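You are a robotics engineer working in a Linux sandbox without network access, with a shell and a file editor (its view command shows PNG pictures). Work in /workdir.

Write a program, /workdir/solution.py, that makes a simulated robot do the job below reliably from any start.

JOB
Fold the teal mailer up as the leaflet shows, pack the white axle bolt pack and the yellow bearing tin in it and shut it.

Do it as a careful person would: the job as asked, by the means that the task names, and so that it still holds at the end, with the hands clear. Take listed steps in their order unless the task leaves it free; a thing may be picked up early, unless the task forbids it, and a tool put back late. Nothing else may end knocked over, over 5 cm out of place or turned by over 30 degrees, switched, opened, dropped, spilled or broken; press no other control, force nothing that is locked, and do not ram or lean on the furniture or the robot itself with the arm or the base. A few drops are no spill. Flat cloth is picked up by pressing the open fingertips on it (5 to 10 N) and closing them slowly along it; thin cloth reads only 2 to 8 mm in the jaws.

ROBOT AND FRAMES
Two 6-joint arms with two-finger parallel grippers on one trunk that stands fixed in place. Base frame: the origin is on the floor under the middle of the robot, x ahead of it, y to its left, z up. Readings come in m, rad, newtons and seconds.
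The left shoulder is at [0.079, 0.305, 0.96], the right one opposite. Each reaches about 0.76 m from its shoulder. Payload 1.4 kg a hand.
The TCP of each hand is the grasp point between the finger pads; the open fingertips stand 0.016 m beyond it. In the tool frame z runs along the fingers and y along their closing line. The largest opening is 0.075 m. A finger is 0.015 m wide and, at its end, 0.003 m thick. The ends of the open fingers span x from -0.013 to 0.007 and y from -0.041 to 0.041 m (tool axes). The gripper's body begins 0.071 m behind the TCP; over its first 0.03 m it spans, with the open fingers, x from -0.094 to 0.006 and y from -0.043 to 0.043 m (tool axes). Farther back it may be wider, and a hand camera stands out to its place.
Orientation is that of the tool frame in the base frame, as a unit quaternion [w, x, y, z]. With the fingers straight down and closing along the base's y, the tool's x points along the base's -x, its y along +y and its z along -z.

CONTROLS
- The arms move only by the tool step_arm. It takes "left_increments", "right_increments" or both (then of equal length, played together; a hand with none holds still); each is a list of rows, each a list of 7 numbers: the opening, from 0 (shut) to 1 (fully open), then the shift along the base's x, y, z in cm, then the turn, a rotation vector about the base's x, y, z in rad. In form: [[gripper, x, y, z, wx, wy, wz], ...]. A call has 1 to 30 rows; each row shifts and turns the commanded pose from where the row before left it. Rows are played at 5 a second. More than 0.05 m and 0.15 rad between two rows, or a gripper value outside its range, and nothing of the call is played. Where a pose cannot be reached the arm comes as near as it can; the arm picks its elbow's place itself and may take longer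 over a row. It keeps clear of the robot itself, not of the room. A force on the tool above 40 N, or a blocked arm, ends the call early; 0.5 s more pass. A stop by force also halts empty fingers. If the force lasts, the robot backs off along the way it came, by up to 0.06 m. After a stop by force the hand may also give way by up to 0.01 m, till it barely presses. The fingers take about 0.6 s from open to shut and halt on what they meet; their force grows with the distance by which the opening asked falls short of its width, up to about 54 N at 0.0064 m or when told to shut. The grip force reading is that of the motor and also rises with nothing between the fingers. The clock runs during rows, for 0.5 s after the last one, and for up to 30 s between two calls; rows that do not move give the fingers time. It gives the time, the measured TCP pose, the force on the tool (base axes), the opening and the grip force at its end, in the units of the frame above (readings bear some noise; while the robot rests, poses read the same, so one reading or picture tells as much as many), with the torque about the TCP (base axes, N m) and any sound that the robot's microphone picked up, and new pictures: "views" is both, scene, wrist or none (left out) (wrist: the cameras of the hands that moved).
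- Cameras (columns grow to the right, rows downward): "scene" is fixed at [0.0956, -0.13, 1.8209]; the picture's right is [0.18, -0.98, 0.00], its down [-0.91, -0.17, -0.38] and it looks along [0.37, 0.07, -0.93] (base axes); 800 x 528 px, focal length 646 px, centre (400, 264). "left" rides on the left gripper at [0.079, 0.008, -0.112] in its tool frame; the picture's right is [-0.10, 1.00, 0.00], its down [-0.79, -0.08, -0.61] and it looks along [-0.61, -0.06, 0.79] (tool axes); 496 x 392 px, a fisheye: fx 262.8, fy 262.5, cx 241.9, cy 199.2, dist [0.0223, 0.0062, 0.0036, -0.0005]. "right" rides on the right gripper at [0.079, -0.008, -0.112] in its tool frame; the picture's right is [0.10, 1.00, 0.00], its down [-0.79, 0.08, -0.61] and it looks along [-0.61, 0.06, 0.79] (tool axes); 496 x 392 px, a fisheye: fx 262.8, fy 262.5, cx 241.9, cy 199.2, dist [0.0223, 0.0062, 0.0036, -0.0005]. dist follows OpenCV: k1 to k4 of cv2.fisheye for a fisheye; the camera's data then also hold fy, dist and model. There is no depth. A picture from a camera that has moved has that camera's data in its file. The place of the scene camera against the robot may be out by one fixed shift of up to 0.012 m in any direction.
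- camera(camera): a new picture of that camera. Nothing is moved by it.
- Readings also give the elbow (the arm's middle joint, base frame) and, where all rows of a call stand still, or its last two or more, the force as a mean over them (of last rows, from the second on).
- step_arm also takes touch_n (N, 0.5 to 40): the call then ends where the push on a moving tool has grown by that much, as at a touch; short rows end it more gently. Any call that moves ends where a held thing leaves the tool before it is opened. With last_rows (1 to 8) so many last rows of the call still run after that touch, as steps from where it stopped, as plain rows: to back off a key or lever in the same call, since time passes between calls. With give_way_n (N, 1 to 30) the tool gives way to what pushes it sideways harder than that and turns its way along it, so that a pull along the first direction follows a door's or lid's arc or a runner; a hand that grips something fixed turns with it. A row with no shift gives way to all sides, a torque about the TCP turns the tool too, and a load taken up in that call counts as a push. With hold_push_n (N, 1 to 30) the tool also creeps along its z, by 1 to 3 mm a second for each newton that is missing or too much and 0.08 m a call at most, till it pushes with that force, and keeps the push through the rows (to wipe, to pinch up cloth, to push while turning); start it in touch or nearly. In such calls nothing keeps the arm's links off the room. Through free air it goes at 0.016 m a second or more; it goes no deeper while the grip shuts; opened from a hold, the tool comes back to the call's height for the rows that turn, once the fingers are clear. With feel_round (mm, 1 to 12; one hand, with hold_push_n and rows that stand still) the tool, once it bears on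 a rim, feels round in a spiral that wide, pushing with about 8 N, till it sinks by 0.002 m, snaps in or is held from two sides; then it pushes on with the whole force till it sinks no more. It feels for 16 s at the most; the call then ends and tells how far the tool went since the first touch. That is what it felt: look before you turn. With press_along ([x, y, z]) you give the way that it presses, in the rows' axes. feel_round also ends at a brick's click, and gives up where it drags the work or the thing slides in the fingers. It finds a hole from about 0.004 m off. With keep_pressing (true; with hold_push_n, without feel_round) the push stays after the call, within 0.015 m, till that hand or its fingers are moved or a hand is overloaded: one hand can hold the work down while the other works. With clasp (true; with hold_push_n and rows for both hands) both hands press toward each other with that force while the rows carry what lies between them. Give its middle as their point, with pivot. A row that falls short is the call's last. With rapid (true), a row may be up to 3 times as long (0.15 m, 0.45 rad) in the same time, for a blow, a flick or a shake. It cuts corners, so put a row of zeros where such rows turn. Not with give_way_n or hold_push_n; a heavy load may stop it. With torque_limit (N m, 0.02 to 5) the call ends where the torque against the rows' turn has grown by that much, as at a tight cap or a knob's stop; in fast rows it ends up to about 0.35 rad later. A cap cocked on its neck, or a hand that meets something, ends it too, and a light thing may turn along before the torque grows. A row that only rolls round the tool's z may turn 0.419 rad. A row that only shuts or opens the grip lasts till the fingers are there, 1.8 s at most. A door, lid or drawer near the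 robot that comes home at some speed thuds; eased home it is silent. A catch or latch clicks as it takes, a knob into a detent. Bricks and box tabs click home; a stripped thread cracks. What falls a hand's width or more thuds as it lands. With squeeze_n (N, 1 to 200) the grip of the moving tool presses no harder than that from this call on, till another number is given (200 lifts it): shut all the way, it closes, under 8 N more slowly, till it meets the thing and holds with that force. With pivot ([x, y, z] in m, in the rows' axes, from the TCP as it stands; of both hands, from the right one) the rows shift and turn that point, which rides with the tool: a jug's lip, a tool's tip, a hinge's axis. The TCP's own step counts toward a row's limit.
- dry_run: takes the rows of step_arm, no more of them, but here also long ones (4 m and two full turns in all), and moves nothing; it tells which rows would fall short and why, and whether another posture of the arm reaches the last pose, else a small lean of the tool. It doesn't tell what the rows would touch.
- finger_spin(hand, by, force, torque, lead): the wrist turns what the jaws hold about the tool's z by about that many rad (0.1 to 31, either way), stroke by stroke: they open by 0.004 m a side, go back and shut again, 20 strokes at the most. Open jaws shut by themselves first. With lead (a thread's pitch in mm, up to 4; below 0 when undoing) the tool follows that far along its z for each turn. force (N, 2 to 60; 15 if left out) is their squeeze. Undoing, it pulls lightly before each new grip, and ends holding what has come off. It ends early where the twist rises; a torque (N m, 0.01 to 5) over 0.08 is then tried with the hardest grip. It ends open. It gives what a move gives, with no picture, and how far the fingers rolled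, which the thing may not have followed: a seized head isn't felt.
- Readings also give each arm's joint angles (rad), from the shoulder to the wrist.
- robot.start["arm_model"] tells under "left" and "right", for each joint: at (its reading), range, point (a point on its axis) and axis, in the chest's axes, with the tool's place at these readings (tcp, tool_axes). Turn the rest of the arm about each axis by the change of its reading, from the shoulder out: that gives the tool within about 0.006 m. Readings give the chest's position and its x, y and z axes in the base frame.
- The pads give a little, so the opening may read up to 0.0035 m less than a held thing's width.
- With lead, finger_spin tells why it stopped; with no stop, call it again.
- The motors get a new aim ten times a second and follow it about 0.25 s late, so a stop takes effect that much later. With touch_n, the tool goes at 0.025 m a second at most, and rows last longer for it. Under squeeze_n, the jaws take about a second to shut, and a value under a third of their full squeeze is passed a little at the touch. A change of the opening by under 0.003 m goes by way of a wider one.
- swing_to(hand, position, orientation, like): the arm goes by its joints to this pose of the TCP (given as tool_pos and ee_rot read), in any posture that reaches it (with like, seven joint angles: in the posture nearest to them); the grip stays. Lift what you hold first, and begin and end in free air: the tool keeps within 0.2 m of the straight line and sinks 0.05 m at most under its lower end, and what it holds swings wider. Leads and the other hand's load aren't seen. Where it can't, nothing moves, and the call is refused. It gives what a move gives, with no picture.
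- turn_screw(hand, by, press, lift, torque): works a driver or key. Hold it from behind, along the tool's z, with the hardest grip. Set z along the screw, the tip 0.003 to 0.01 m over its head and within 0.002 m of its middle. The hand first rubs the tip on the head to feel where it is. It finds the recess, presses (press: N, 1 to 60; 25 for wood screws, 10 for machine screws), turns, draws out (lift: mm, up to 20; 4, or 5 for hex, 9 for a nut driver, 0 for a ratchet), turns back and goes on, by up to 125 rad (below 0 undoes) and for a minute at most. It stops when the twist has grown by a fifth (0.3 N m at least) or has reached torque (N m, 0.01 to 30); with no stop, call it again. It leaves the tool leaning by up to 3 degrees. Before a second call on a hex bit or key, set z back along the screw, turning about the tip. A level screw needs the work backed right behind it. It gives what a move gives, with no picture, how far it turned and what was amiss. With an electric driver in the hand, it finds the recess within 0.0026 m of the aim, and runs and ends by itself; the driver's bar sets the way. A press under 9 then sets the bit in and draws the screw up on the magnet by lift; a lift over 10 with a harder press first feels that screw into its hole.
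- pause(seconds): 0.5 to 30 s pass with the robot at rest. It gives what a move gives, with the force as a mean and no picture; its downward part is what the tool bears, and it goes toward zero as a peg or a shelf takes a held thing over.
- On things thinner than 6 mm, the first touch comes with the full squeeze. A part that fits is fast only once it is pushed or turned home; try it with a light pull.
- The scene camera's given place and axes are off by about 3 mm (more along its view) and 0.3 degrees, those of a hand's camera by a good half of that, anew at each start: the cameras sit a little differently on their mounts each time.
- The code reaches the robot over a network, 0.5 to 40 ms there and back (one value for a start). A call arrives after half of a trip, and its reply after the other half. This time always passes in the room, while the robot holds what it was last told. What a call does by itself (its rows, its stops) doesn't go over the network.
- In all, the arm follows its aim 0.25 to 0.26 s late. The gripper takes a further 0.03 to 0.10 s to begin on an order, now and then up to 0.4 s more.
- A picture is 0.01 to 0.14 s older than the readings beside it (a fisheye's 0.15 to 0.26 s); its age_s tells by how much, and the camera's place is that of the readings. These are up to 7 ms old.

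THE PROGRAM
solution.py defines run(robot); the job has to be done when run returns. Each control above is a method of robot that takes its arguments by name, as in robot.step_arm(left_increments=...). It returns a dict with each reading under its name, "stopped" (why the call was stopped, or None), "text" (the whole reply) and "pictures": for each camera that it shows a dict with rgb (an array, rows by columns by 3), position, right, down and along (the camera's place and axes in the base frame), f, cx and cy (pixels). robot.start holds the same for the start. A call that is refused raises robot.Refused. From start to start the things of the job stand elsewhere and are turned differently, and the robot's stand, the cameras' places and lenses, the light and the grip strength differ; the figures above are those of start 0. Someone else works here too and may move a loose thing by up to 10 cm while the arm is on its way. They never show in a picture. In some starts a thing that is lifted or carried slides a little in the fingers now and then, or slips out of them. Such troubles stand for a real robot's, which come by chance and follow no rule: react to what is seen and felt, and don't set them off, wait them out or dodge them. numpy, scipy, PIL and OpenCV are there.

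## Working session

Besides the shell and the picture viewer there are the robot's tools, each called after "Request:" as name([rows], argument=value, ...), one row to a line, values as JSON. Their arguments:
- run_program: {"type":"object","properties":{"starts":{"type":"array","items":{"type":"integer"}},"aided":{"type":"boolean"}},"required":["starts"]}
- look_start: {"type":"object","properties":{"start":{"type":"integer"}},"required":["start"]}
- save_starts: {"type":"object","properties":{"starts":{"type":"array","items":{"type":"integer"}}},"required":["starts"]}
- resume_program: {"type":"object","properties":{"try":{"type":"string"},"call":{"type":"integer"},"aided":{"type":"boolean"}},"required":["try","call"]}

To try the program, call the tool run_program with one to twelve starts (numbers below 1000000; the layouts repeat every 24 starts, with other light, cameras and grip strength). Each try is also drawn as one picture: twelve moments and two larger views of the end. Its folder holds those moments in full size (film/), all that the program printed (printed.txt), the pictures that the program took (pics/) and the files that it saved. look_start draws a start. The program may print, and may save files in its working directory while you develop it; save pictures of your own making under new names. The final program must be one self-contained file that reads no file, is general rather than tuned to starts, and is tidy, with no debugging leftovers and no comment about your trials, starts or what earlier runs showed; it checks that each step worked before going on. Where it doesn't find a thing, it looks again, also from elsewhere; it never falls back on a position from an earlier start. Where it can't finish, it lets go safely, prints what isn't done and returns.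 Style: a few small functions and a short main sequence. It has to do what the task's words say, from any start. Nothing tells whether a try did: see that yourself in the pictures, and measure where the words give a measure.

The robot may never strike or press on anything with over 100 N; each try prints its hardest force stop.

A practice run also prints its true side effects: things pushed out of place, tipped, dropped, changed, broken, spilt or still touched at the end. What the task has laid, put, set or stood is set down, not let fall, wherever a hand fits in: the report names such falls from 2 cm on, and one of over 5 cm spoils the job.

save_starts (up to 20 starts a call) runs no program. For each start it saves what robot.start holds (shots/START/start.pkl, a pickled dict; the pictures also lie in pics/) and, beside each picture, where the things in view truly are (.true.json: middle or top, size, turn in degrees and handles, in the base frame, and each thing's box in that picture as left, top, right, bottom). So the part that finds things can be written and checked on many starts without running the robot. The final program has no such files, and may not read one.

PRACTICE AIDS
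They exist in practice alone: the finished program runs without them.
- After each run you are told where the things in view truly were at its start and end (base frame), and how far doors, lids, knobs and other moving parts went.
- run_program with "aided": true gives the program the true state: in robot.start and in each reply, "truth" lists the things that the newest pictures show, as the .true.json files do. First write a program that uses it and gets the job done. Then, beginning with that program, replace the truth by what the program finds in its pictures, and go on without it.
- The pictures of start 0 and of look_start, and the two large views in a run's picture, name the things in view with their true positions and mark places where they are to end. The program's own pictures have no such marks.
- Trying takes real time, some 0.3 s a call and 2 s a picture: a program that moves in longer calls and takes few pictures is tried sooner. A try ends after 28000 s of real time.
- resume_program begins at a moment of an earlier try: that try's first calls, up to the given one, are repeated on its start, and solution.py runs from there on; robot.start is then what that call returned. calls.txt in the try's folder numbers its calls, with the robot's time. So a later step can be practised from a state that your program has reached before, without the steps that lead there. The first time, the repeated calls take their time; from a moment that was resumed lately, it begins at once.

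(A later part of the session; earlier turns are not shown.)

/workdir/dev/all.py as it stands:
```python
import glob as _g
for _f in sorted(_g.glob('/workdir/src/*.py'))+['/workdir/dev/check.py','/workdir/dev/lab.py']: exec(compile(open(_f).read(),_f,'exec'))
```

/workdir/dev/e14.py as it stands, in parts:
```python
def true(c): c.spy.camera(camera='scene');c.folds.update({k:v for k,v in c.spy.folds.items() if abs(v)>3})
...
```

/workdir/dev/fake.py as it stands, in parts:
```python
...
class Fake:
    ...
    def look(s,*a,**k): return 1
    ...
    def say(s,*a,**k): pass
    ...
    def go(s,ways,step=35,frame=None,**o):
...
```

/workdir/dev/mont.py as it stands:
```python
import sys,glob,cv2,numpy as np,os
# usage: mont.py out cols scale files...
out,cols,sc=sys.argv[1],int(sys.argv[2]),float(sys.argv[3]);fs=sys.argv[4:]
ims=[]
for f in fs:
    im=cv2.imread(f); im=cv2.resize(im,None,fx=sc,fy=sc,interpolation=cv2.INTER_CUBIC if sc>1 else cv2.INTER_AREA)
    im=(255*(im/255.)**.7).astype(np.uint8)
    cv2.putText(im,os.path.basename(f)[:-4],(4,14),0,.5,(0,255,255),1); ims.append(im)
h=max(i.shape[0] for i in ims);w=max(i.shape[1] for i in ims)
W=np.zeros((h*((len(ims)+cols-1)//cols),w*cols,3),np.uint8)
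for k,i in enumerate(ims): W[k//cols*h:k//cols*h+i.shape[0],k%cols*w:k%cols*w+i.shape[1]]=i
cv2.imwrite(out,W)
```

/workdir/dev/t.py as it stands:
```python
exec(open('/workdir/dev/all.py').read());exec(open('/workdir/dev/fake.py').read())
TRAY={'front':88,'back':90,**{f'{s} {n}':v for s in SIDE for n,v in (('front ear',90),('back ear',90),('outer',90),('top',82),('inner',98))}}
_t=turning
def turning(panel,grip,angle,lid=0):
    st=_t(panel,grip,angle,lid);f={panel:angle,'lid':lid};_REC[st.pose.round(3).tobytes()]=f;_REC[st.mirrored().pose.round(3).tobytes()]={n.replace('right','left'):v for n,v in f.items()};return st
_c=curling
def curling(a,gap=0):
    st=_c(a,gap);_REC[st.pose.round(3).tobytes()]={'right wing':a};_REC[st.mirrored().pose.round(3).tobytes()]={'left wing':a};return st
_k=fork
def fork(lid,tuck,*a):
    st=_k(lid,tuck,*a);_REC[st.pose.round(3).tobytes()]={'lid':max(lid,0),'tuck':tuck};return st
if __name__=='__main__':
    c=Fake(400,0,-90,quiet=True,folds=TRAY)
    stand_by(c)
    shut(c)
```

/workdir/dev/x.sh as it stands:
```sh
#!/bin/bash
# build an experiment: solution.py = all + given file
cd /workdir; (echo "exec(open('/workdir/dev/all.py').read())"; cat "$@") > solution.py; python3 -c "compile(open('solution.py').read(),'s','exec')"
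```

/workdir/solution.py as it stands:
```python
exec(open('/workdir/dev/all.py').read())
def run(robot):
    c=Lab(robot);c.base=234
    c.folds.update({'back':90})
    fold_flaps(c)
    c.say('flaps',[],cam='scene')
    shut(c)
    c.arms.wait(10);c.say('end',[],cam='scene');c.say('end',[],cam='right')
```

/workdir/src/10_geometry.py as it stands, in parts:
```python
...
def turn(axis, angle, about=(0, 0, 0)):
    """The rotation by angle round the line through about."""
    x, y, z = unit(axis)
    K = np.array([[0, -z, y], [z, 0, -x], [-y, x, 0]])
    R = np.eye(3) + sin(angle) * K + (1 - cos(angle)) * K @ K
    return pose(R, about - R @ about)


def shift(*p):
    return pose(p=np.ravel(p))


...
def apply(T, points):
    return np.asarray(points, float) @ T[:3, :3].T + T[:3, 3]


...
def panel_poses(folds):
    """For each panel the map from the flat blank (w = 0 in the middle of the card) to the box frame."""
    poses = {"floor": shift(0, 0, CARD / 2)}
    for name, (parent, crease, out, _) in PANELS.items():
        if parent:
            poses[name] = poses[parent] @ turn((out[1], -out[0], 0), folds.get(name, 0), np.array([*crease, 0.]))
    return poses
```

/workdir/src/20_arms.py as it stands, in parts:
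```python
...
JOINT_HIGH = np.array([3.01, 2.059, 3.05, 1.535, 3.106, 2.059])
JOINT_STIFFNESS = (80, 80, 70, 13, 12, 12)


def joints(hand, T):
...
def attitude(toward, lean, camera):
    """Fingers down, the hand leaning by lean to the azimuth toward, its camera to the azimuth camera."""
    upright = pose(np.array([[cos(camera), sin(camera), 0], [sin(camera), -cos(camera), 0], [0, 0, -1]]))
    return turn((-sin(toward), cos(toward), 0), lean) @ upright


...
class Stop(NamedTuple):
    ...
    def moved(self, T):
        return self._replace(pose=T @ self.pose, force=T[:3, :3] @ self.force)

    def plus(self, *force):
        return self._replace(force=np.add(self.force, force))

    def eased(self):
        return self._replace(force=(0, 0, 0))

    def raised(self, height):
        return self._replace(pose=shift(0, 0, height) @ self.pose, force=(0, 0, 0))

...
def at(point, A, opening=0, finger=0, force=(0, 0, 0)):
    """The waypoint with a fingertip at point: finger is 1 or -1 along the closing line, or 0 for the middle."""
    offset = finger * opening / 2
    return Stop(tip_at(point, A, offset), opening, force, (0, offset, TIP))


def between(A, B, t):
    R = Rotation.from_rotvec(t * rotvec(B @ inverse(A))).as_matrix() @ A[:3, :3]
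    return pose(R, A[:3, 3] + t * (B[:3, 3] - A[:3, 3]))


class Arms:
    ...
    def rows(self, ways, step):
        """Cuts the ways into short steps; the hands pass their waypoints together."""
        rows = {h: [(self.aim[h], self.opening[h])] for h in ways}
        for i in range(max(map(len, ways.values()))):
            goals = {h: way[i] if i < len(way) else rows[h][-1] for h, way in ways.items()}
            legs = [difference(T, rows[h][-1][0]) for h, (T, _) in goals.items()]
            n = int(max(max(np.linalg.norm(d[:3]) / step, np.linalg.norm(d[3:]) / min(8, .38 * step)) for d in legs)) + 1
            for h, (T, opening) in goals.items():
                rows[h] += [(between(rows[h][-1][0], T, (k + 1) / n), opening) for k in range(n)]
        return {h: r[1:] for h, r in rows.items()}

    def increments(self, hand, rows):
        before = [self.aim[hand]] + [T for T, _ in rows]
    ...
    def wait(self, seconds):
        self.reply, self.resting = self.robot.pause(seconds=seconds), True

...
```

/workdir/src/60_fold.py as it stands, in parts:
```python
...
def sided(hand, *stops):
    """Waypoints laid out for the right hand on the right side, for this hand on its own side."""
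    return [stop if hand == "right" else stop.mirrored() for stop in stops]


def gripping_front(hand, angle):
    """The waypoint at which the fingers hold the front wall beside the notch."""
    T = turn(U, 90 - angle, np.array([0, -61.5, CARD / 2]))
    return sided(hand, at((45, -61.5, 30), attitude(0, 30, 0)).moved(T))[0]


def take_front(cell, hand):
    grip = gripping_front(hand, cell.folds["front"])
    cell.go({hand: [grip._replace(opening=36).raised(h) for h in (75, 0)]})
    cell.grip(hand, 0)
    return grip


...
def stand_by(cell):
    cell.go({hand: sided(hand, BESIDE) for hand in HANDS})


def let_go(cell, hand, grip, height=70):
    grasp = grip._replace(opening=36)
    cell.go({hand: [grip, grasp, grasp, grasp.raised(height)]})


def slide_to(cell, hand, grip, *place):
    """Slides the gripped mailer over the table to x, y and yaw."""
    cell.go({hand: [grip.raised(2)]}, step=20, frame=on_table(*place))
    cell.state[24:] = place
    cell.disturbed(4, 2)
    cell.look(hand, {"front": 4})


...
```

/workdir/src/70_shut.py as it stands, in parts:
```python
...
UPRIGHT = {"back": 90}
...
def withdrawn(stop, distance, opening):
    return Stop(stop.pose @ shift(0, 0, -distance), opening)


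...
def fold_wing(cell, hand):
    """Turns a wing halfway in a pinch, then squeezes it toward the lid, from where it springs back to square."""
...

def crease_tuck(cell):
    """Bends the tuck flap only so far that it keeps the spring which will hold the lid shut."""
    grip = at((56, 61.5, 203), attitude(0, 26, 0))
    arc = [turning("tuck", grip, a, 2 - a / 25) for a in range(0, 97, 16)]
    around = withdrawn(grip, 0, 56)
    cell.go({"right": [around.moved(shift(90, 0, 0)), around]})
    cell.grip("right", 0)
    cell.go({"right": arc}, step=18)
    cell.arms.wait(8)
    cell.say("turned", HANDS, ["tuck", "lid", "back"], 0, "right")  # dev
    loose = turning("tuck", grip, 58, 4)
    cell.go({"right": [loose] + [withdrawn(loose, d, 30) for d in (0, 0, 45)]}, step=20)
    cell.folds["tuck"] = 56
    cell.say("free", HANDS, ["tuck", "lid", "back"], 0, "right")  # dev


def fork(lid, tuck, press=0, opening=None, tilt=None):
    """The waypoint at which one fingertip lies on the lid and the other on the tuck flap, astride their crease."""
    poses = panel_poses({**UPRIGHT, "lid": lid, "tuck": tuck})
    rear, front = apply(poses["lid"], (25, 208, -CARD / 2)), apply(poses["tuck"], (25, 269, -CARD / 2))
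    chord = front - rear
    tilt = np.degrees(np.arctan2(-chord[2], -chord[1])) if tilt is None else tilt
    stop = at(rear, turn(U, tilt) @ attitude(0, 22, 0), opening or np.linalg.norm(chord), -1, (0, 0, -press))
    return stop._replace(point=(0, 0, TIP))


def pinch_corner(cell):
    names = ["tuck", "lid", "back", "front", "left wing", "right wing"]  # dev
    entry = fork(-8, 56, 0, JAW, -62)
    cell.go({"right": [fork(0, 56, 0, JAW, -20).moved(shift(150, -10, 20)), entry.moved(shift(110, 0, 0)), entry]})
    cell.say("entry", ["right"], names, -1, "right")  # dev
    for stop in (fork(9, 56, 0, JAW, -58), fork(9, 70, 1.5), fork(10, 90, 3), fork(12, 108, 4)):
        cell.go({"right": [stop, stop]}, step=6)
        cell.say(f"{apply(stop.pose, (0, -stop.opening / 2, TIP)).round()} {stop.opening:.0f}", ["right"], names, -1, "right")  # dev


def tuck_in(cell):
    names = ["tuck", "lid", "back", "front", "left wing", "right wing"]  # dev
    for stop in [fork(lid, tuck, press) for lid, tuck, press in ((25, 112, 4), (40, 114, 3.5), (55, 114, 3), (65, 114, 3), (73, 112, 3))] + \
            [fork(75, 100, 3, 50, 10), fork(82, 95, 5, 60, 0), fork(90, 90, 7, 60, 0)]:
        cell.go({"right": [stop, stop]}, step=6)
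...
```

```bash
cd /workdir && python3 - <<'E'
s=open('src/70_shut.py').read()
i=s.index('def crease_tuck')
s=s[:i]+'''def crease_tuck(cell):
    """Bends the tuck flap only so far that it keeps the spring which will hold the lid shut."""
    grip = at((56, 61.5, 203), attitude(0, 26, 0))
    arc = [turning("tuck", grip, a, 2 - a / 18) for a in range(0, 91, 15)]
    around = withdrawn(grip, 0, 56)
    cell.go({"right": [around.moved(shift(90, 0, 0)), around]})
    cell.grip("right", 0)
    cell.go({"right": arc}, step=18)
    cell.arms.wait(10)
    cell.say("turned", HANDS, ["tuck", "lid", "back"], 0, "right")  # dev
    loose = turning("tuck", grip, 54, 5)
    cell.go({"right": [loose] + [withdrawn(loose, d, 30) for d in (0, 0, 45)] + [BESIDE.raised(80)]}, step=20)
    cell.folds["tuck"] = 54
    cell.say("free", HANDS, ["tuck", "lid", "back"], 0, "right")  # dev


def fork(lid, tuck, press=0, opening=None, tilt=None):
    """The waypoint at which one fingertip lies on the lid and the other on the tuck flap, astride their crease."""
    poses = panel_poses({**UPRIGHT, "lid": lid, "tuck": tuck})
    rear, front = apply(poses["lid"], (35, 209, -CARD / 2)), apply(poses["tuck"], (35, 270, -CARD / 2))
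    chord = front - rear
    tilt = np.degrees(np.arctan2(-chord[2], -chord[1])) if tilt is None else tilt
    stop = at(rear, turn(U, tilt) @ attitude(0, 48, 0), opening or np.linalg.norm(chord), -1, (0, 0, -press))
    return stop._replace(point=(0, 0, TIP))


def pinch_corner(cell):
    names = ["tuck", "lid", "back", "front", "left wing", "right wing"]  # dev
    entry = fork(-8, 54, 0, JAW, -60)
    cell.go({"right": [entry.moved(shift(110, 0, 0)), entry]})
    cell.say("entry", ["right"], names, -1, "right")  # dev
    for stop in (fork(2, 54, 0, 58), fork(9, 54, .5), fork(9, 70, 2.5), fork(10, 90, 4), fork(12, 110, 4)):
        cell.go({"right": [stop, stop]}, step=6)
        cell.say(f"{apply(stop.pose, (0, -stop.opening / 2, TIP)).round()} {stop.opening:.0f}", ["right"], names, -1, "right")  # dev


def tuck_in(cell):
    names = ["tuck", "lid", "back", "front", "left wing", "right wing"]  # dev
    for stop in [fork(lid, tuck, press) for lid, tuck, press in ((25, 114, 4), (40, 116, 3.5), (55, 116, 3), (65, 116, 3), (73, 114, 3))] + \\
            [fork(75, 100, 3, 50, 10), fork(82, 95, 5, 60, 0), fork(90, 90, 7, 60, 0)]:
        cell.go({"right": [stop, stop]}, step=6)
        cell.say(f"{apply(stop.pose, (0, -stop.opening / 2, TIP)).round()} {stop.opening:.0f}", ["right"], names, -1, "right")  # dev
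    cell.arms.wait(15)
    cell.go({"right": [stop.eased(), stop.raised(70)]}, step=10)
    cell.folds.update(lid=90, tuck=90)
    cell.say("shut", ["right"], names, 0, "right")  # dev


def shut(cell):
    for hand, other in (HANDS, HANDS[::-1]):
        grip = take_front(cell, other)
        slide_to(cell, other, grip, 410, 20 * SIDE[hand], -90 - 15 * SIDE[hand])
        cell.go({other: [grip, grip.plus(0, 0, -10)]}, step=8)
        fold_wing(cell, hand)
        if hand == "right":
            crease_tuck(cell)
            slide_to(cell, other, grip, 400, 40, -116)
        let_go(cell, other, grip, 40)
        cell.go({other: sided(other, BESIDE)} if hand == "right" else {h: sided(h, BESIDE) for h in HANDS})
    pinch_corner(cell)
    tuck_in(cell)
    stand_by(cell)
'''
open('src/70_shut.py','w').write(s)
E
python3 dev/t.py | tail -32
cat > dev/e18.py <<'E'
def run(robot):
    c=Lab(robot);c.base=280
    c.folds.update({'back':90})
    grip=gripping_front('left',c.folds['front'])
    crease_tuck(c)
    slide_to(c,'left',grip,400,40,-116)
    let_go(c,'left',grip,40)
    c.go({'left':sided('left',BESIDE)})
    c.say('flaps',[],cam='scene')
    c.look('right',{'back':3,'lid':4,'tuck':5})
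    c.look('left',{'back':3,'lid':4,'tuck':5})
    pinch_corner(c)
    tuck_in(c)
    stand_by(c)
    c.arms.wait(10);c.say('end',[],cam='scene');c.say('end',[],cam='right')
E
dev/x.sh dev/e18.py
```

```text
fold_wing:34 (18) [hands 21 @8]
fold_wing:40 (31) [l tuck -0 @1f+2]
fold_wing:40 (33) [l tuck 0 @0f+2]
fold_wing:44 (38) [l tuck -0 @0f+2]
fold_wing:34 (61) [hands 21 @8]
fold_wing:40 (74) [r tuck -0 @1f-2]
fold_wing:40 (76) [r tuck 0 @0f-2]
fold_wing:44 (81) [r tuck -0 @0f-2]
crease_tuck:56 (90) [r room 11 @6] [hands 10 @6]
crease_tuck:60 (95) [hands 20 @0]
shut:107 (101) [l tuck 1 @0f+4]
tuck_in:89 (123) [r front 6 @0f+1]
```

Request:
resume_program(try="043_start4", call=280, aided=true)

```text
start 4: the program ran to its end; ended at 551 s after 51 calls; force stops 0; side effects: none; picture: runs/044_start4/film.png
truly, at the start (base frame, m): teal mailer middle [0.408, -0.007, 0.741], turned -87.0 degrees; white axle bolt pack middle [0.44, -0.298, 0.751], turned -17.0 degrees; teal mailer inside top [0.412, -0.006, 0.743], turned -87.0 degrees; yellow bearing tin middle [0.468, 0.393, 0.75], turned 156.0 degrees; teal mailer right front ear middle [0.325, -0.133, 0.741], turned to -0.0 degrees (shut 90.0, open 0.0); teal mailer left inner wall middle [0.398, 0.186, 0.741], turned to 0.0 degrees (shut 90.0, open 0.0); teal mailer front wall middle [0.318, -0.011, 0.741], turned to 0.0 degrees (shut 90.0, open 0.0); teal mailer left wall top middle [0.4, 0.154, 0.741], turned to 0.0 degrees (shut 90.0, open 0.0); teal mailer left front ear middle [0.313, 0.111, 0.741], turned to -0.0 degrees (shut 90.0, open 0.0); teal mailer left outer wall middle [0.402, 0.121, 0.741], turned to 0.0 degrees (shut 90.0, open 0.0); teal mailer right outer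 wall middle [0.415, -0.134, 0.741], turned to 0.0 degrees (shut 90.0, open 0.0); teal mailer right wall top middle [0.417, -0.167, 0.741], turned to 0.0 degrees (shut 90.0, open 0.0); teal mailer right inner wall middle [0.418, -0.199, 0.741], turned to 0.0 degrees (shut 90.0, open 0.0); teal mailer left back ear middle [0.492, 0.12, 0.741], turned to 0.0 degrees (shut 90.0, open 0.0); teal mailer right back ear middle [0.504, -0.124, 0.741], turned to 0.0 degrees (shut 90.0, open 0.0); teal mailer back wall middle [0.499, -0.002, 0.741], turned to -0.0 degrees (shut 90.0, open 0.0)
truly, at the end (base frame, m): teal mailer middle [0.412, 0.027, 0.741], turned -111.0 degrees; white axle bolt pack middle [0.44, -0.298, 0.751], turned -17.0 degrees; teal mailer inside top [0.415, 0.026, 0.743], turned -111.0 degrees; yellow bearing tin middle [0.468, 0.393, 0.75], turned 156.0 degrees; teal mailer right lid wing middle [0.377, -0.053, 0.814], turned to 90.7 degrees (shut 90.0, open 0.0); teal mailer left lid wing middle [0.44, 0.11, 0.814], turned to 88.0 degrees (shut 90.0, open 0.0); teal mailer left wall top middle [0.446, 0.116, 0.802], turned to 73.8 degrees (shut 90.0, open 0.0); teal mailer right wall top middle [0.377, -0.062, 0.801], turned to 82.5 degrees (shut 90.0, open 0.0); teal mailer left outer wall middle [0.447, 0.119, 0.771], turned to 89.8 degrees (shut 90.0, open 0.0); teal mailer right outer wall middle [0.376, -0.065, 0.771], turned to 89.6 degrees (shut 90.0, open 0.0); teal mailer right inner wall middle [0.379, -0.058, 0.772], turned to 96.8 degrees (shut 90.0, open 0.0); teal mailer left inner wall middle [0.445, 0.112, 0.773], turned to 105.2 degrees (shut 90.0, open 0.0); teal mailer tuck flap middle [0.35, 0.051, 0.858], turned to 45.7 degrees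 (shut 90.0, open 0.0); teal mailer lid middle [0.42, 0.024, 0.832], turned to 56.7 degrees (shut 90.0, open 0.0); teal mailer front wall middle [0.353, 0.05, 0.771], turned to 87.7 degrees (shut 90.0, open 0.0); teal mailer back wall middle [0.468, 0.005, 0.771], turned to 91.3 degrees (shut 90.0, open 0.0)
truly, parts that move: teal mailer right front ear turns from 90 (shut) to 0 (open) degrees: -0 at the start, -0 to 89.5 on the way, 89.5 at the end; teal mailer left inner wall turns from 90 (shut) to 0 (open) degrees: 0 at the start, 0 to 105.5 on the way, 105.2 at the end; teal mailer front wall turns from 90 (shut) to 0 (open) degrees: 0 at the start, 0 to 88.4 on the way, 87.7 at the end; teal mailer left wall top turns from 90 (shut) to 0 (open) degrees: 0 at the start, 0 to 73.8 on the way, 73.8 at the end; teal mailer left front ear turns from 90 (shut) to 0 (open) degrees: -0 at the start, -0 to 89.6 on the way, 89.6 at the end; teal mailer left outer wall turns from 90 (shut) to 0 (open) degrees: 0 at the start, 0 to 89.8 on the way, 89.8 at the end; teal mailer right outer wall turns from 90 (shut) to 0 (open) degrees: 0 at the start, 0 to 89.6 on the way, 89.6 at the end; teal mailer right wall top turns from 90 (shut) to 0 (open) degrees: 0 at the start, 0 to 82.5 on the way, 82.5 at the end
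=88 lt=74 lfe=90 lo=90 ro=90 rt=82 ri=97 lbe~90 rbe~90 back~90 lw=86 rw=91 tuck=52
  look2 r 0.83 moved(1,-2,-0.2) back:91(90?) lid:1(1) tuck:54(52)
  look3 l 0.78 moved(0,-2,0.1) back:91(90?) lid:1(1) tuck:54(52)
#298 t495 entry: r[37,73,146] w75.1g0 F[-4,6,-1] D[-5.7,2.6,-1.0] box(-0,-4,-1) tuck=52 lid=1 back=90 front=88 lw=86 rw=91
#300 t496 [ 35.  60. 149.] 58: r[35,61,146] w58.1g0 F[1,-2,-1] D[-2.9,1.0,0.1] box(-0,-4,-1) tuck=52 lid=5 back=90 front=88 lw=86 rw=91
#302 t498 [ 35.  49. 148.] 56: r[34,50,148] w56.1g1 F[1,-4,-1] D[-2.4,0.3,-0.4] box(-0,-6,-1) tuck=57 lid=9 back=90 front=88 lw=86 rw=91
#304 t500 [ 35.  49. 148.] 52: r[35,48,147] w52.2g1 F[-1,1,-2] D[-2.0,0.6,-2.4] box(-0,-6,-1) tuck=70 lid=11 back=90 front=88 lw=86 rw=91
#306 t501 [ 35.  48. 148.] 45: r[34,41,147] w45.6g2 F[2,-1,-5] D[-2.5,1.4,-4.0] box(-0,-6,-1) tuck=84 lid=16 back=91 front=88 lw=86 rw=91
#308 t504 [ 35.  45. 147.] 37: r[34,32,149] w38.4g2 F[0,-1,-6] D[-2.1,1.7,-4.8] box(-0,-6,-1) tuck=95 lid=21 back=91 front=88 lw=86 rw=91
#310 t506 [ 35.  25. 141.] 36: r[33,15,137] w34.9g4 F[2,0,-5] D[-0.0,1.3,-2.9] box(-1,5,0) tuck=95 lid=38 back=91 front=88 lw=87 rw=91
#312 t508 [ 35.   6. 129.] 35: r[38,-1,117] w34.3g1 F[1,0,-1] D[-0.1,0.9,-1.1] box(1,19,2) tuck=68 lid=59 back~91 front=88 lw=88 rw=91
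#314 t510 [ 35. -10. 112.] 35: r[39,-15,103] w34.3g0 F[1,-2,-2] D[-0.9,1.3,-2.1] box(1,20,2) tuck=64 lid=69 back~91 front=88 lw=88 rw=91
#316 t512 [ 35. -18.  99.] 35: r[40,-22,89] w34.3g0 F[0,0,-2] D[-0.2,0.3,-1.6] box(1,20,2) tuck=62 lid=77 back~91 front=88 lw=89 rw=91
#318 t514 [ 35. -23.  88.] 36: r[39,-25,79] w36.5g0 F[0,0,-2] D[-0.0,0.5,-1.2] box(1,20,2) tuck=60 lid=83 back=91 front=88 lw=89 rw=91
#320 t517 [ 35. -24.  85.] 50: r[39,-25,77] w50.5g0 F[0,0,-2] D[-0.5,1.5,-1.1] box(1,22,3) tuck=51 lid=84 back~91 front=88 lw=89 rw=91
#322 t519 [ 35. -26.  74.] 60: r[33,-22,74] w60.3g0 F[-1,0,-5] D[-2.4,0.8,-6.2] box(1,22,3) tuck=45 lid=85 back~91 front=88 lw=89 rw=91
#324 t520 [ 35. -27.  62.] 60: r[21,-19,72] w60.3g1 F[-3,0,-8] D[-0.7,0.6,-7.7] box(1,22,3) tuck=38 lid=86 back~91 front=88 lw=89 rw=91
#327 t539 shut: r[37,-58,127] w60.0g0 F[3,-1,3] D[-1.6,0.9,0.5] box(1,22,3) tuck=44 lid=58 back~91 front=88 lw=88 rw=91
#330 t551 end: box(3,22,4) rfe=90 li=105 front=88 lt=74 lfe~90 lo=90 ro=90 rt=82 ri=97 lbe~90 rbe~90 back~91 lw=88 lid=57 rw=91 tuck=46
#331 t551 end: box(3,22,4) rfe~90 li=105 front=88 lt=74 lfe~90 lo=90 ro=90 rt=82 ri=97 lbe~90 rbe~90 back=91 lw=88 lid=57 rw=91 tuck=46
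```

```bash
cd /workdir && head -8 runs/044_start4/printed.txt | cut -c1-200; ls runs/044_start4/pics/*.png | tr '\n' ' '; python3 dev/mont.py /tmp/m.png 4 0.85 $(ls runs/044_start4/pics/*right.png | sed -n '5,16p')
```

```text
resumed 280
  | the left forearm leant on something, up to 5 N
#285 t480 turned: l[-48,-64,29] w2.4g53 F[-1,0,-11] D[3.1,3.4,-14.9] r[59,44,182] w2.4g51 F[-3,1,-3] D[-2.1,2.5,-0.6] box(-0,-5,0) tuck=90 lid=-3 back=90
  | the left forearm leant on something, up to 15 N
#287 t485 free: l[-49,-63,29] w2.4g52 F[0,0,-11] D[3.0,3.6,-15.1] r[169,-44,196] w36.0g0 F[1,-1,-1] D[-0.2,4.0,-0.4] box(-0,-5,-1) tuck=66 lid=2 back=90
  look1 l 0.74 moved(2,-2,0.9) front:89(87)
#293 t491 flaps: box(1,-7,-1) rfe~90 li=105 front=88 lt=74 lfe=90 lo=90 ro=90 rt=82 ri=97 lbe~90 rbe~90 back~90 lw=86 rw=91 tuck=52
  look2 r 0.83 moved(1,-2,-0.2) back:91(90?) lid:1(1) tuck:54(52)
runs/044_start4/pics/326_right.png runs/044_start4/pics/332_right.png runs/044_start4/pics/334_right.png runs/044_start4/pics/337_left.png runs/044_start4/pics/340_scene.png runs/044_start4/pics/342_right.png runs/044_start4/pics/343_left.png runs/044_start4/pics/345_right.png runs/044_start4/pics/347_right.png runs/044_start4/pics/349_right.png runs/044_start4/pics/351_right.png runs/044_start4/pics/353_right.png runs/044_start4/pics/355_right.png runs/044_start4/pics/357_right.png runs/044_start4/pics/359_right.png runs/044_start4/pics/361_right.png runs/044_start4/pics/363_right.png runs/044_start4/pics/365_right.png runs/044_start4/pics/368_right.png runs/044_start4/pics/370_right.png runs/044_start4/pics/372_right.png runs/044_start4/pics/375_right.png runs/044_start4/pics/379_scene.png runs/044_start4/pics/380_right.png 
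```

View /tmp/m.png

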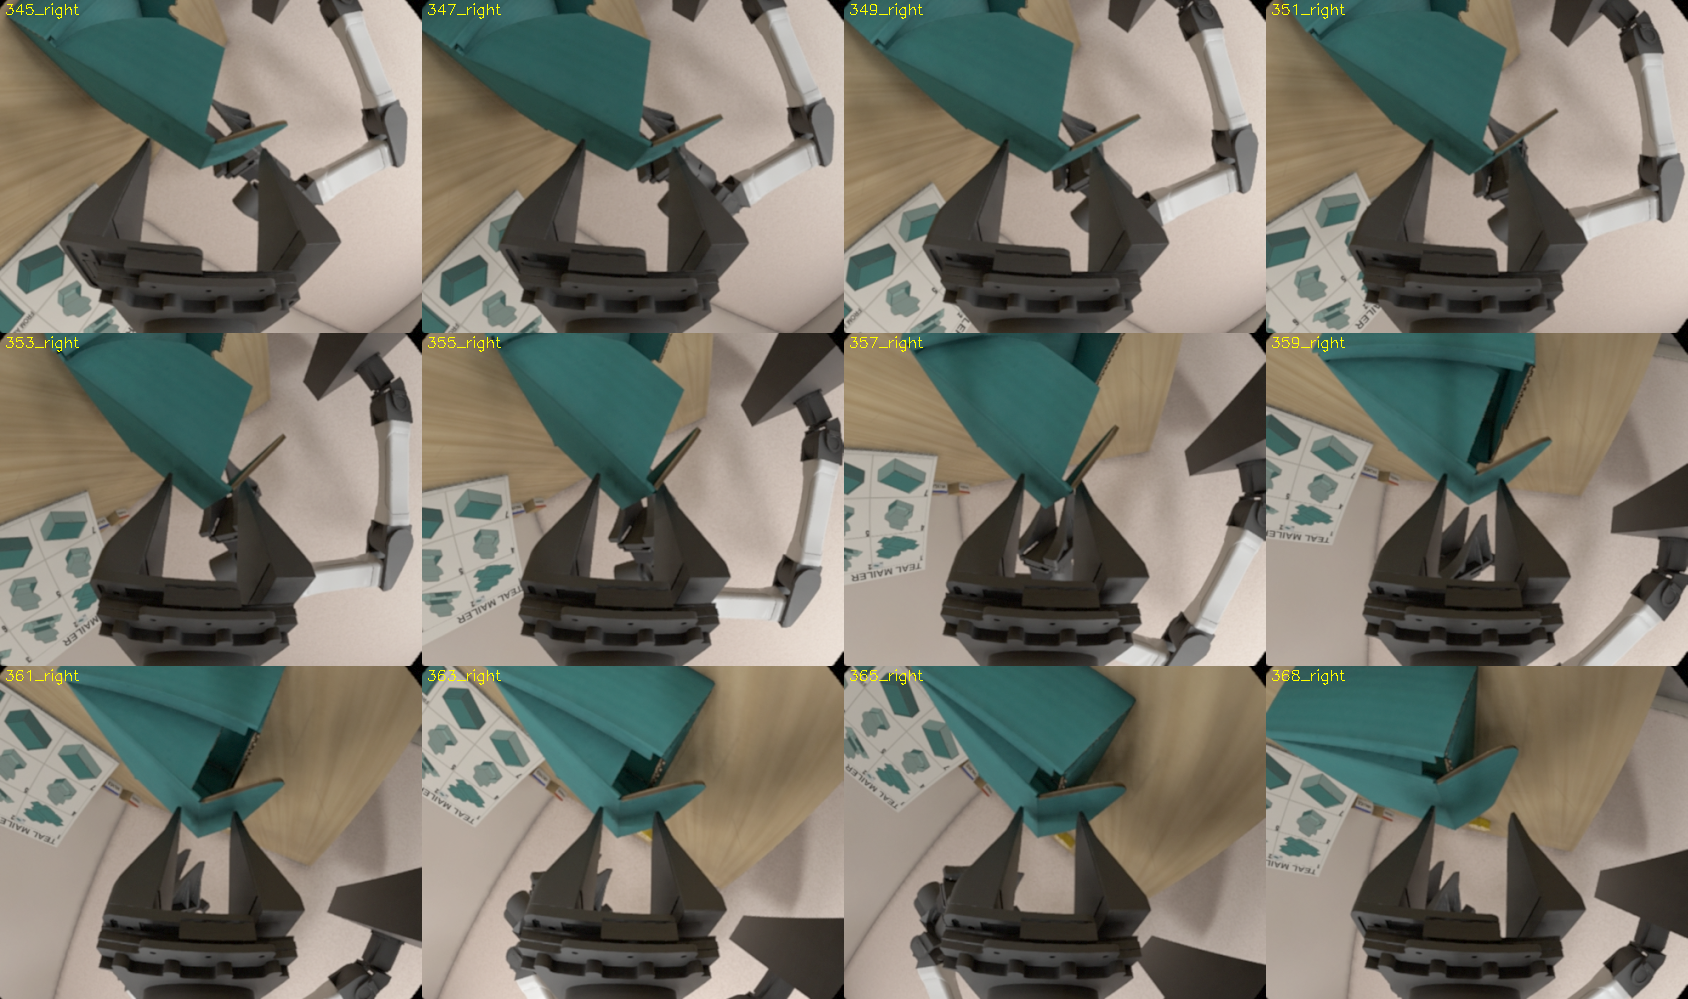

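```bash
cd /workdir
python3 - <<'E'
s=open('src/20_arms.py').read()
s=s.replace('''            for h, (T, opening) in goals.items():
                rows[h] += [(between(rows[h][-1][0], T, (k + 1) / n), opening) for k in range(n)]
''','''            for h, (T, opening) in goals.items():
                start, before = rows[h][-1]
                opening = before if abs(opening - before) < LEAST_CHANGE else opening
                rows[h] += [(between(start, T, (k + 1) / n), opening) for k in range(n)]
''')
s=s.replace('''JOINT_STIFFNESS = (80, 80, 70, 13, 12, 12)
''','''JOINT_STIFFNESS = (80, 80, 70, 13, 12, 12)
LEAST_CHANGE = 3.1  # a smaller change of the opening would go by way of a wider one
''')
open('src/20_arms.py','w').write(s)
s=open('src/70_shut.py').read()
i=s.index('def fork');j=s.index('def shut')
s=s[:i]+'''def fork(lid, tuck, press=0, lean=48, opening=None, tilt=None):
    """The waypoint at which one fingertip lies on the lid and the other on the tuck flap, astride their crease."""
    poses = panel_poses({**UPRIGHT, "lid": lid, "tuck": tuck})
    rear, front = apply(poses["lid"], (35, 205, -CARD / 2)), apply(poses["tuck"], (35, 275, -CARD / 2))
    chord = front - rear
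    tilt = np.degrees(np.arctan2(-chord[2], -chord[1])) if tilt is None else tilt
    stop = at(rear, turn(U, tilt) @ attitude(0, lean, 0), opening or np.linalg.norm(chord), -1, (0, 0, -press))
    return stop._replace(pose=stop.pose @ shift(-6, 0, 0), point=(6, 0, TIP))


def pinch_corner(cell):
    names = ["tuck", "lid", "back", "front", "left wing", "right wing"]  # dev
    entry = fork(-4, 54, 0, 48, JAW, -60).moved(shift(0, 6, 3))
    cell.go({"right": [entry.moved(shift(110, 0, 0)), entry]})
    cell.go({"right": [fork(6, 54), fork(6, 54, 2.5)]}, step=6)
    cell.say("entry", ["right"], names, -1, "right")  # dev
    cell.go({"right": [fork(6, tuck, press) for tuck, press in ((68, 4.5), (80, 5.5), (92, 6), (104, 6), (116, 5), (128, 3))]}, step=8)
    cell.say("pinched", ["right"], names, -1, "right")  # dev


def tuck_in(cell):
    names = ["tuck", "lid", "back", "front", "left wing", "right wing"]  # dev
    cell.go({"right": [fork(lid, 128, 2, lean) for lid, lean in ((20, 46), (35, 42), (50, 38), (62, 34), (72, 30))]}, step=16)
    cell.say("in", ["right"], names, -1, "right")  # dev
    cell.go({"right": [fork(74, 100, 2.5, 28, 42, 20), fork(78, 100, 3, 25, 56, 0)]}, step=12)
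    cell.say("upright", ["right"], names, -1, "right")  # dev
    stop = fork(90, 90, 7, 25, 56, -8)
    cell.go({"right": [stop, stop]}, step=6)
    cell.say("down", ["right"], names, -1, "right")  # dev
    cell.arms.wait(15)
    cell.go({"right": [stop.eased(), stop.raised(70)]}, step=10)
    cell.folds.update(lid=90, tuck=90)
    cell.say("shut", ["right"], names, 0, "right")  # dev


'''+s[j:]
open('src/70_shut.py','w').write(s)
E
python3 dev/t.py | tail -6; grep -n "" runs/044_start4/calls.txt | sed -n '290,300p' | cut -c1-120
cat > dev/e18.py <<'E'
def run(robot):
    c=Lab(robot);c.base=296
    pinch_corner(c)
    tuck_in(c)
    stand_by(c)
    c.arms.wait(20);c.say('end',[],cam='scene');c.say('end',[],cam='right')
E
dev/x.sh dev/e18.py
```

```text
fold_wing:40 (74) [r tuck -0 @1f-2]
fold_wing:40 (76) [r tuck 0 @0f-2]
fold_wing:44 (81) [r tuck -0 @0f-2]
crease_tuck:56 (90) [r room 11 @6] [hands 10 @6]
crease_tuck:60 (95) [hands 20 @0]
shut:110 (101) [l tuck 1 @0f+4]
290:290 487.2 s camera
291:291 489.1 s step_arm
292:292 490.8 s step_arm
293:293 490.9 s camera
294:294 492.0 s pause
295:295 492.0 s camera
296:296 492.2 s camera
297:297 495.2 s step_arm
298:298 495.2 s camera
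299:299 496.4 s step_arm
300:300 496.4 s camera
```

Request:
resume_program(try="044_start4", call=296, aided=true)

```text
start 4: the program ran to its end; ended at 549 s after 18 calls; force stops 0; side effects: none; picture: runs/045_start4/film.png
truly, at the start (base frame, m): teal mailer middle [0.408, -0.007, 0.741], turned -87.0 degrees; white axle bolt pack middle [0.44, -0.298, 0.751], turned -17.0 degrees; teal mailer inside top [0.412, -0.006, 0.743], turned -87.0 degrees; yellow bearing tin middle [0.468, 0.393, 0.75], turned 156.0 degrees; teal mailer right front ear middle [0.325, -0.133, 0.741], turned to -0.0 degrees (shut 90.0, open 0.0); teal mailer left inner wall middle [0.398, 0.186, 0.741], turned to 0.0 degrees (shut 90.0, open 0.0); teal mailer front wall middle [0.318, -0.011, 0.741], turned to 0.0 degrees (shut 90.0, open 0.0); teal mailer left wall top middle [0.4, 0.154, 0.741], turned to 0.0 degrees (shut 90.0, open 0.0); teal mailer left front ear middle [0.313, 0.111, 0.741], turned to -0.0 degrees (shut 90.0, open 0.0); teal mailer left outer wall middle [0.402, 0.121, 0.741], turned to 0.0 degrees (shut 90.0, open 0.0); teal mailer right outer wall middle [0.415, -0.134, 0.741], turned to 0.0 degrees (shut 90.0, open 0.0); teal mailer right wall top middle [0.417, -0.167, 0.741], turned to 0.0 degrees (shut 90.0, open 0.0); teal mailer right inner wall middle [0.418, -0.199, 0.741], turned to 0.0 degrees (shut 90.0, open 0.0); teal mailer left back ear middle [0.492, 0.12, 0.741], turned to 0.0 degrees (shut 90.0, open 0.0); teal mailer right back ear middle [0.504, -0.124, 0.741], turned to 0.0 degrees (shut 90.0, open 0.0); teal mailer back wall middle [0.499, -0.002, 0.741], turned to -0.0 degrees (shut 90.0, open 0.0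)
truly, at the end (base frame, m): teal mailer middle [0.397, 0.035, 0.741], turned -118.0 degrees; white axle bolt pack middle [0.44, -0.298, 0.751], turned -17.0 degrees; teal mailer inside top [0.401, 0.033, 0.743], turned -118.0 degrees; yellow bearing tin middle [0.468, 0.393, 0.75], turned 156.0 degrees; teal mailer right wall top middle [0.353, -0.049, 0.801], turned to 82.4 degrees (shut 90.0, open 0.0); teal mailer left wall top middle [0.441, 0.119, 0.802], turned to 73.8 degrees (shut 90.0, open 0.0); teal mailer right front ear middle [0.32, -0.032, 0.772], turned to 89.8 degrees (shut 90.0, open 0.0); teal mailer right outer wall middle [0.351, -0.052, 0.771], turned to 89.6 degrees (shut 90.0, open 0.0); teal mailer right inner wall middle [0.355, -0.046, 0.772], turned to 96.8 degrees (shut 90.0, open 0.0); teal mailer left outer wall middle [0.442, 0.122, 0.771], turned to 89.8 degrees (shut 90.0, open 0.0); teal mailer left inner wall middle [0.439, 0.116, 0.773], turned to 105.3 degrees (shut 90.0, open 0.0); teal mailer left lid wing middle [0.437, 0.113, 0.776], turned to 89.0 degrees (shut 90.0, open 0.0); teal mailer lid middle [0.397, 0.035, 0.798], turned to 90.9 degrees (shut 90.0, open 0.0); teal mailer front wall middle [0.34, 0.065, 0.771], turned to 83.9 degrees (shut 90.0, open 0.0); teal mailer tuck flap middle [0.345, 0.062, 0.77], turned to 88.5 degrees (shut 90.0, open 0.0); teal mailer back wall middle [0.451, 0.007, 0.771], turned to 91.3 degrees (shut 90.0, open 0.0)
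truly, parts that move: teal mailer right front ear turns from 90 (shut) to 0 (open) degrees: -0 at the start, -0 to 89.8 on the way, 89.8 at the end; teal mailer left inner wall turns from 90 (shut) to 0 (open) degrees: 0 at the start, 0 to 105.4 on the way, 105.3 at the end; teal mailer front wall turns from 90 (shut) to 0 (open) degrees: 0 at the start, 0 to 88.2 on the way, 83.9 at the end; teal mailer left wall top turns from 90 (shut) to 0 (open) degrees: 0 at the start, 0 to 73.8 on the way, 73.8 at the end; teal mailer left front ear turns from 90 (shut) to 0 (open) degrees: -0 at the start, -0 to 89.6 on the way, 89.6 at the end; teal mailer left outer wall turns from 90 (shut) to 0 (open) degrees: 0 at the start, 0 to 89.8 on the way, 89.8 at the end; teal mailer right outer wall turns from 90 (shut) to 0 (open) degrees: 0 at the start, 0 to 89.6 on the way, 89.6 at the end; teal mailer right wall top turns from 90 (shut) to 0 (open) degrees: 0 at the start, 0 to 82.4 on the way, 82.4 at the end
resumed 296
#299 t497 entry: r[33,58,140] w64.1g0 F[1,-3,-2] D[-5.9,2.2,-2.6] box(-0,-4,-1) tuck=59 lid=8 back=90 front=88 lw=86 rw=91
#301 t500 pinched: r[30,43,152] w33.3g2 F[0,0,-6] D[-2.7,2.0,-4.8] box(-1,-4,-1) tuck=114 lid=14 back=91 front=88 lw=86 rw=91
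#303 t504 in: r[27,-24,88] w33.7g4 F[1,0,-1] D[-1.4,1.3,-2.5] box(-1,7,-2) tuck=108 lid=76 back=91 front=88 lw=89 rw=91
#305 t506 upright: r[31,-19,78] w55.8g0 F[-3,1,-2] D[-2.6,1.6,-3.6] box(0,6,-2) tuck=95 lid=81 back=91 front=84 lw=89 rw=91
#307 t508 down: r[33,-19,62] w55.4g0 F[-2,0,-8] D[-4.0,1.3,-9.8] box(2,5,-2) tuck=88 lid=91 back=91 front=84 lw~89 rw=91
#310 t526 shut: r[33,-50,132] w55.7g0 F[-5,2,2] D[-2.9,0.7,0.3] box(2,5,-3) tuck=88 lid=91 back~91 front=84 lw~89 rw=91
#313 t549 end: box(2,5,-3) rfe=90 li=105 front=84 lt=74 lfe=90 lo=90 ro=90 rt=82 ri=97 lbe~90 rbe~90 back~91 lw=89 lid=91 rw=91 tuck~88
#314 t549 end: box(2,5,-3) rfe=90 li=105 front=84 lt=74 lfe~90 lo=90 ro=90 rt=82 ri=97 lbe~90 rbe~90 back=91 lw=89 lid=91 rw~91 tuck=88
```

```bash
cd /workdir
python3 dev/mont.py /tmp/m.png 4 0.8 $(ls runs/045_start4/pics/*.png | tail -8)
```

```text
(no output)
```

View /tmp/m.png

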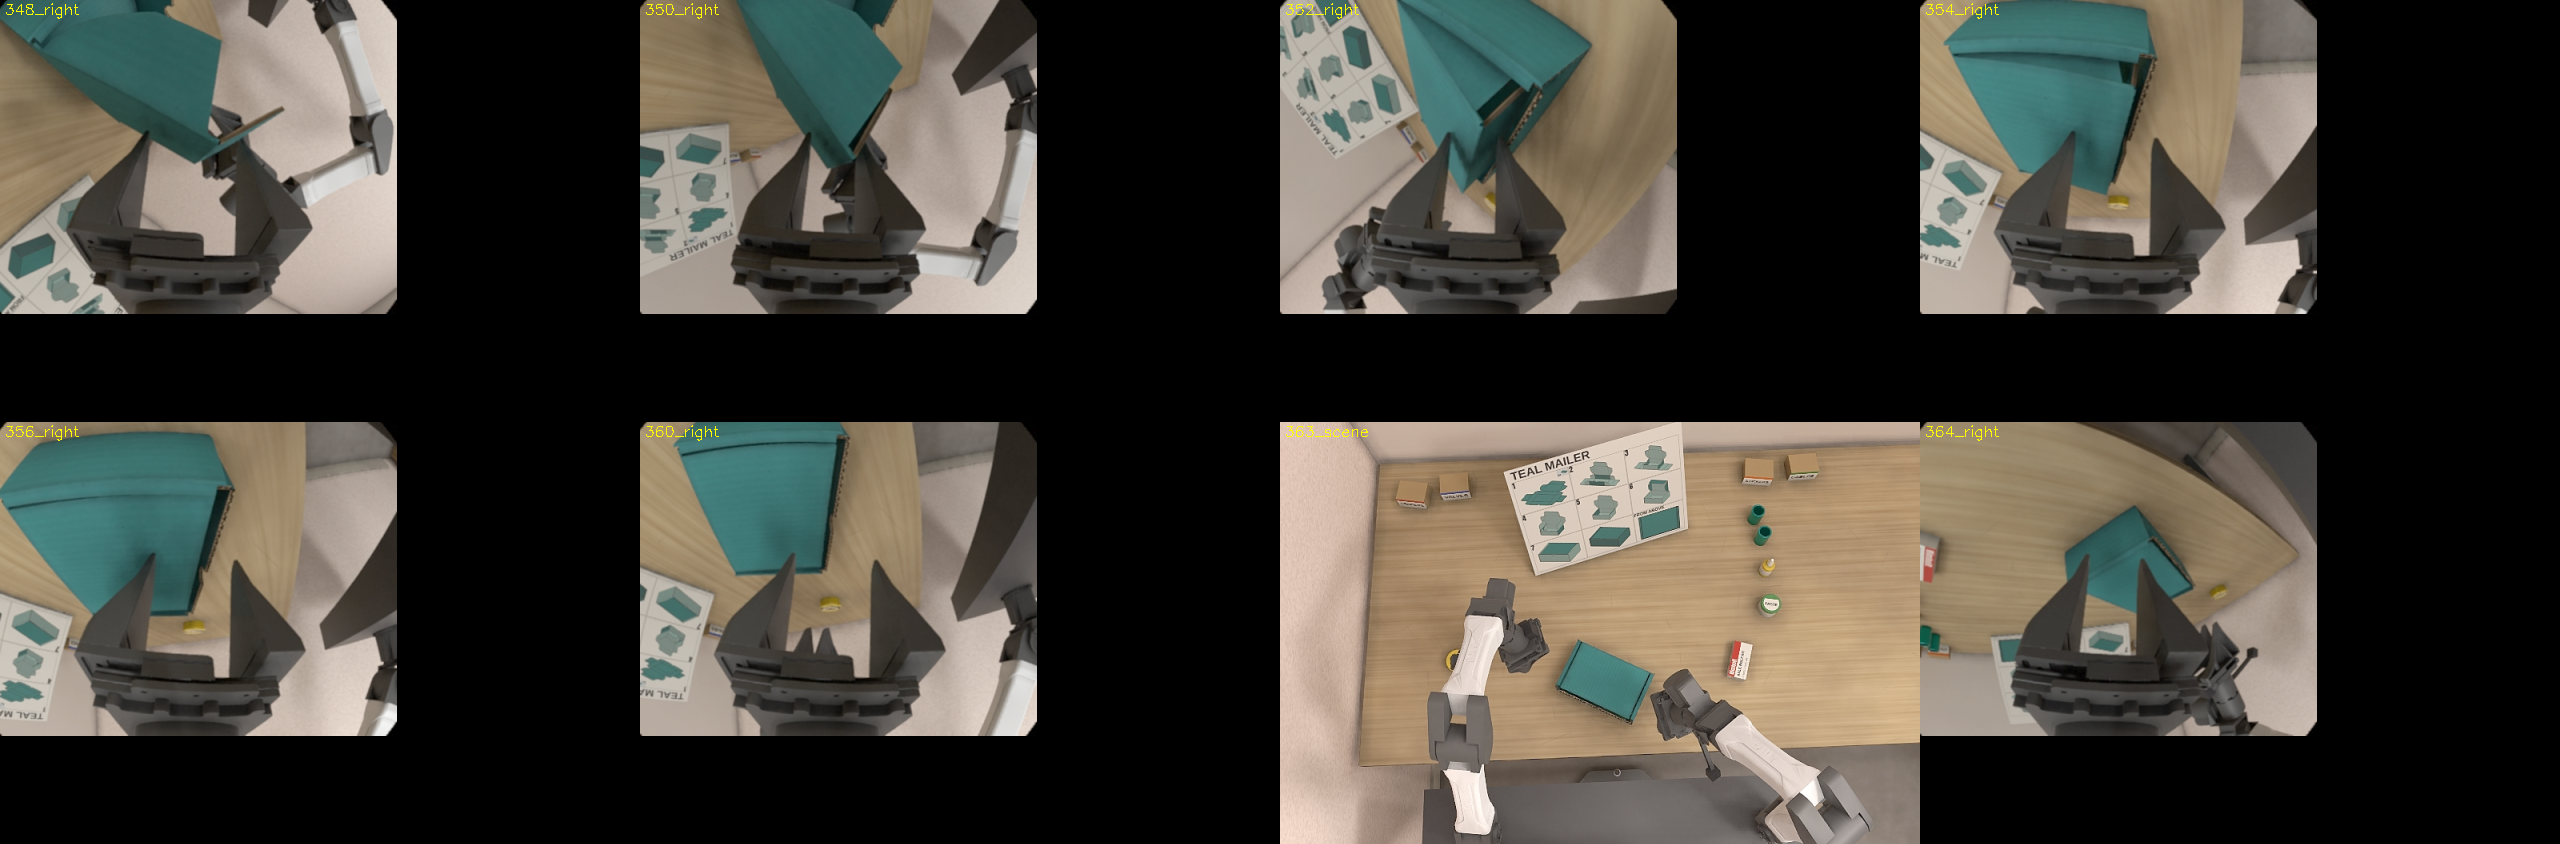

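```bash
cd /workdir && cat dev/rect.py | head -40; ls shots/0 shots/0/pics; python3 - <<'E'
import json,glob
t=json.load(open(glob.glob('/workdir/shots/0/pics/*scene.true.json')[0]))
t=t['things'] if isinstance(t,dict) else t
for q in t:
    if 'mailer ' not in q['name']: print(q)
E
```

```text
import json,pickle,numpy as np,cv2
def proj(c,P):
    d=P-np.array(c['position']);x=d@np.array(c['right']);y=d@np.array(c['down']);z=d@np.array(c['along'])
    return np.stack([c['cx']+c['f']*x/z,c['cy']+c['f']*y/z],-1)
s=0
d=pickle.load(open(f'shots/{s}/start.pkl','rb'));c=d['pictures']['scene']
t=json.load(open(f'shots/{s}/pics/000_scene.true.json'))['things'][0]
a=np.radians(t['yaw']);U=np.array([np.cos(a),np.sin(a),0]);V=np.array([-np.sin(a),np.cos(a),0])
k=3
uu,vv=np.meshgrid(np.arange(-240*k,240*k)/k/1000,np.arange(310*k,-140*k,-1)/k/1000)
P=np.array([*t['centre'][:2],.743])+uu[...,None]*U+vv[...,None]*V
m=proj(c,P).astype(np.float32)
im=cv2.remap(c['rgb'],m[...,0],m[...,1],cv2.INTER_CUBIC)
im=cv2.convertScaleAbs(im,alpha=1.5)
for u in range(-240,240,20):
    for v in range(-140,310,20):
        cv2.circle(im,((u+240)*k,(310-v)*k),1,(255,0,0),-1)
    cv2.putText(im,str(u),((u+240)*k-10,12),0,.4,(0,0,0))
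for v in range(-140,310,20): cv2.putText(im,str(v),(0,(310-v)*k+4),0,.4,(0,0,0))
cv2.imwrite('pics/r0.png',im[...,::-1])
# pivots in the blank's frame
acc={}
for s in range(24):
    for cam in ['scene','left','right']:
        T=json.load(open(f'shots/{s}/pics/000_{cam}.true.json'))['things']
        m=[t for t in T if t['name']=='teal mailer']
        if not m: continue
        t=m[0];a=np.radians(t['yaw']);R=np.array([[np.cos(a),np.sin(a),0],[-np.sin(a),np.cos(a),0],[0,0,1]])
        for q in T:
            if 'pivot' in q:
                acc.setdefault(q['name'],[]).append(np.r_[R@(np.array(q['pivot'])-t['centre']),R@(np.array(q['centre'])-t['centre'])]*1000)
for n,v in sorted(acc.items()): print(n,len(v),np.mean(v,0).round(1))
shots/0:
pics
start.pkl

shots/0/pics:
000_left.json
000_left.png
000_left.true.json
000_right.json
000_right.png
000_right.true.json
000_scene.json
000_scene.png
000_scene.true.json
{'name': 'teal mailer', 'centre': [0.464, -0.208, 0.741], 'size': [0.196, 0.123, 0.003], 'yaw': -88.0, 'tilt': 0, 'foot_top_z': [0.74, 0.743], 'box': [419, 265, 539, 348]}
{'name': 'white axle bolt pack', 'centre': [0.382, -0.481, 0.751], 'size': [0.09, 0.044, 0.022], 'yaw': 13.0, 'tilt': 0, 'foot_top_z': [0.74, 0.762], 'box': [618, 350, 659, 408]}
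{'name': 'yellow bearing tin', 'centre': [0.441, 0.241, 0.75], 'size': [0.055, 0.055, 0.021], 'yaw': -148.0, 'tilt': 0, 'foot_top_z': [0.74, 0.761], 'box': [208, 255, 242, 288]}
{'name': 'paste pot', 'centre': [0.626, -0.535, 0.761], 'size': [0.049, 0.049, 0.042], 'yaw': -100.0, 'tilt': 0, 'foot_top_z': [0.74, 0.782], 'box': [659, 231, 697, 265]}
```

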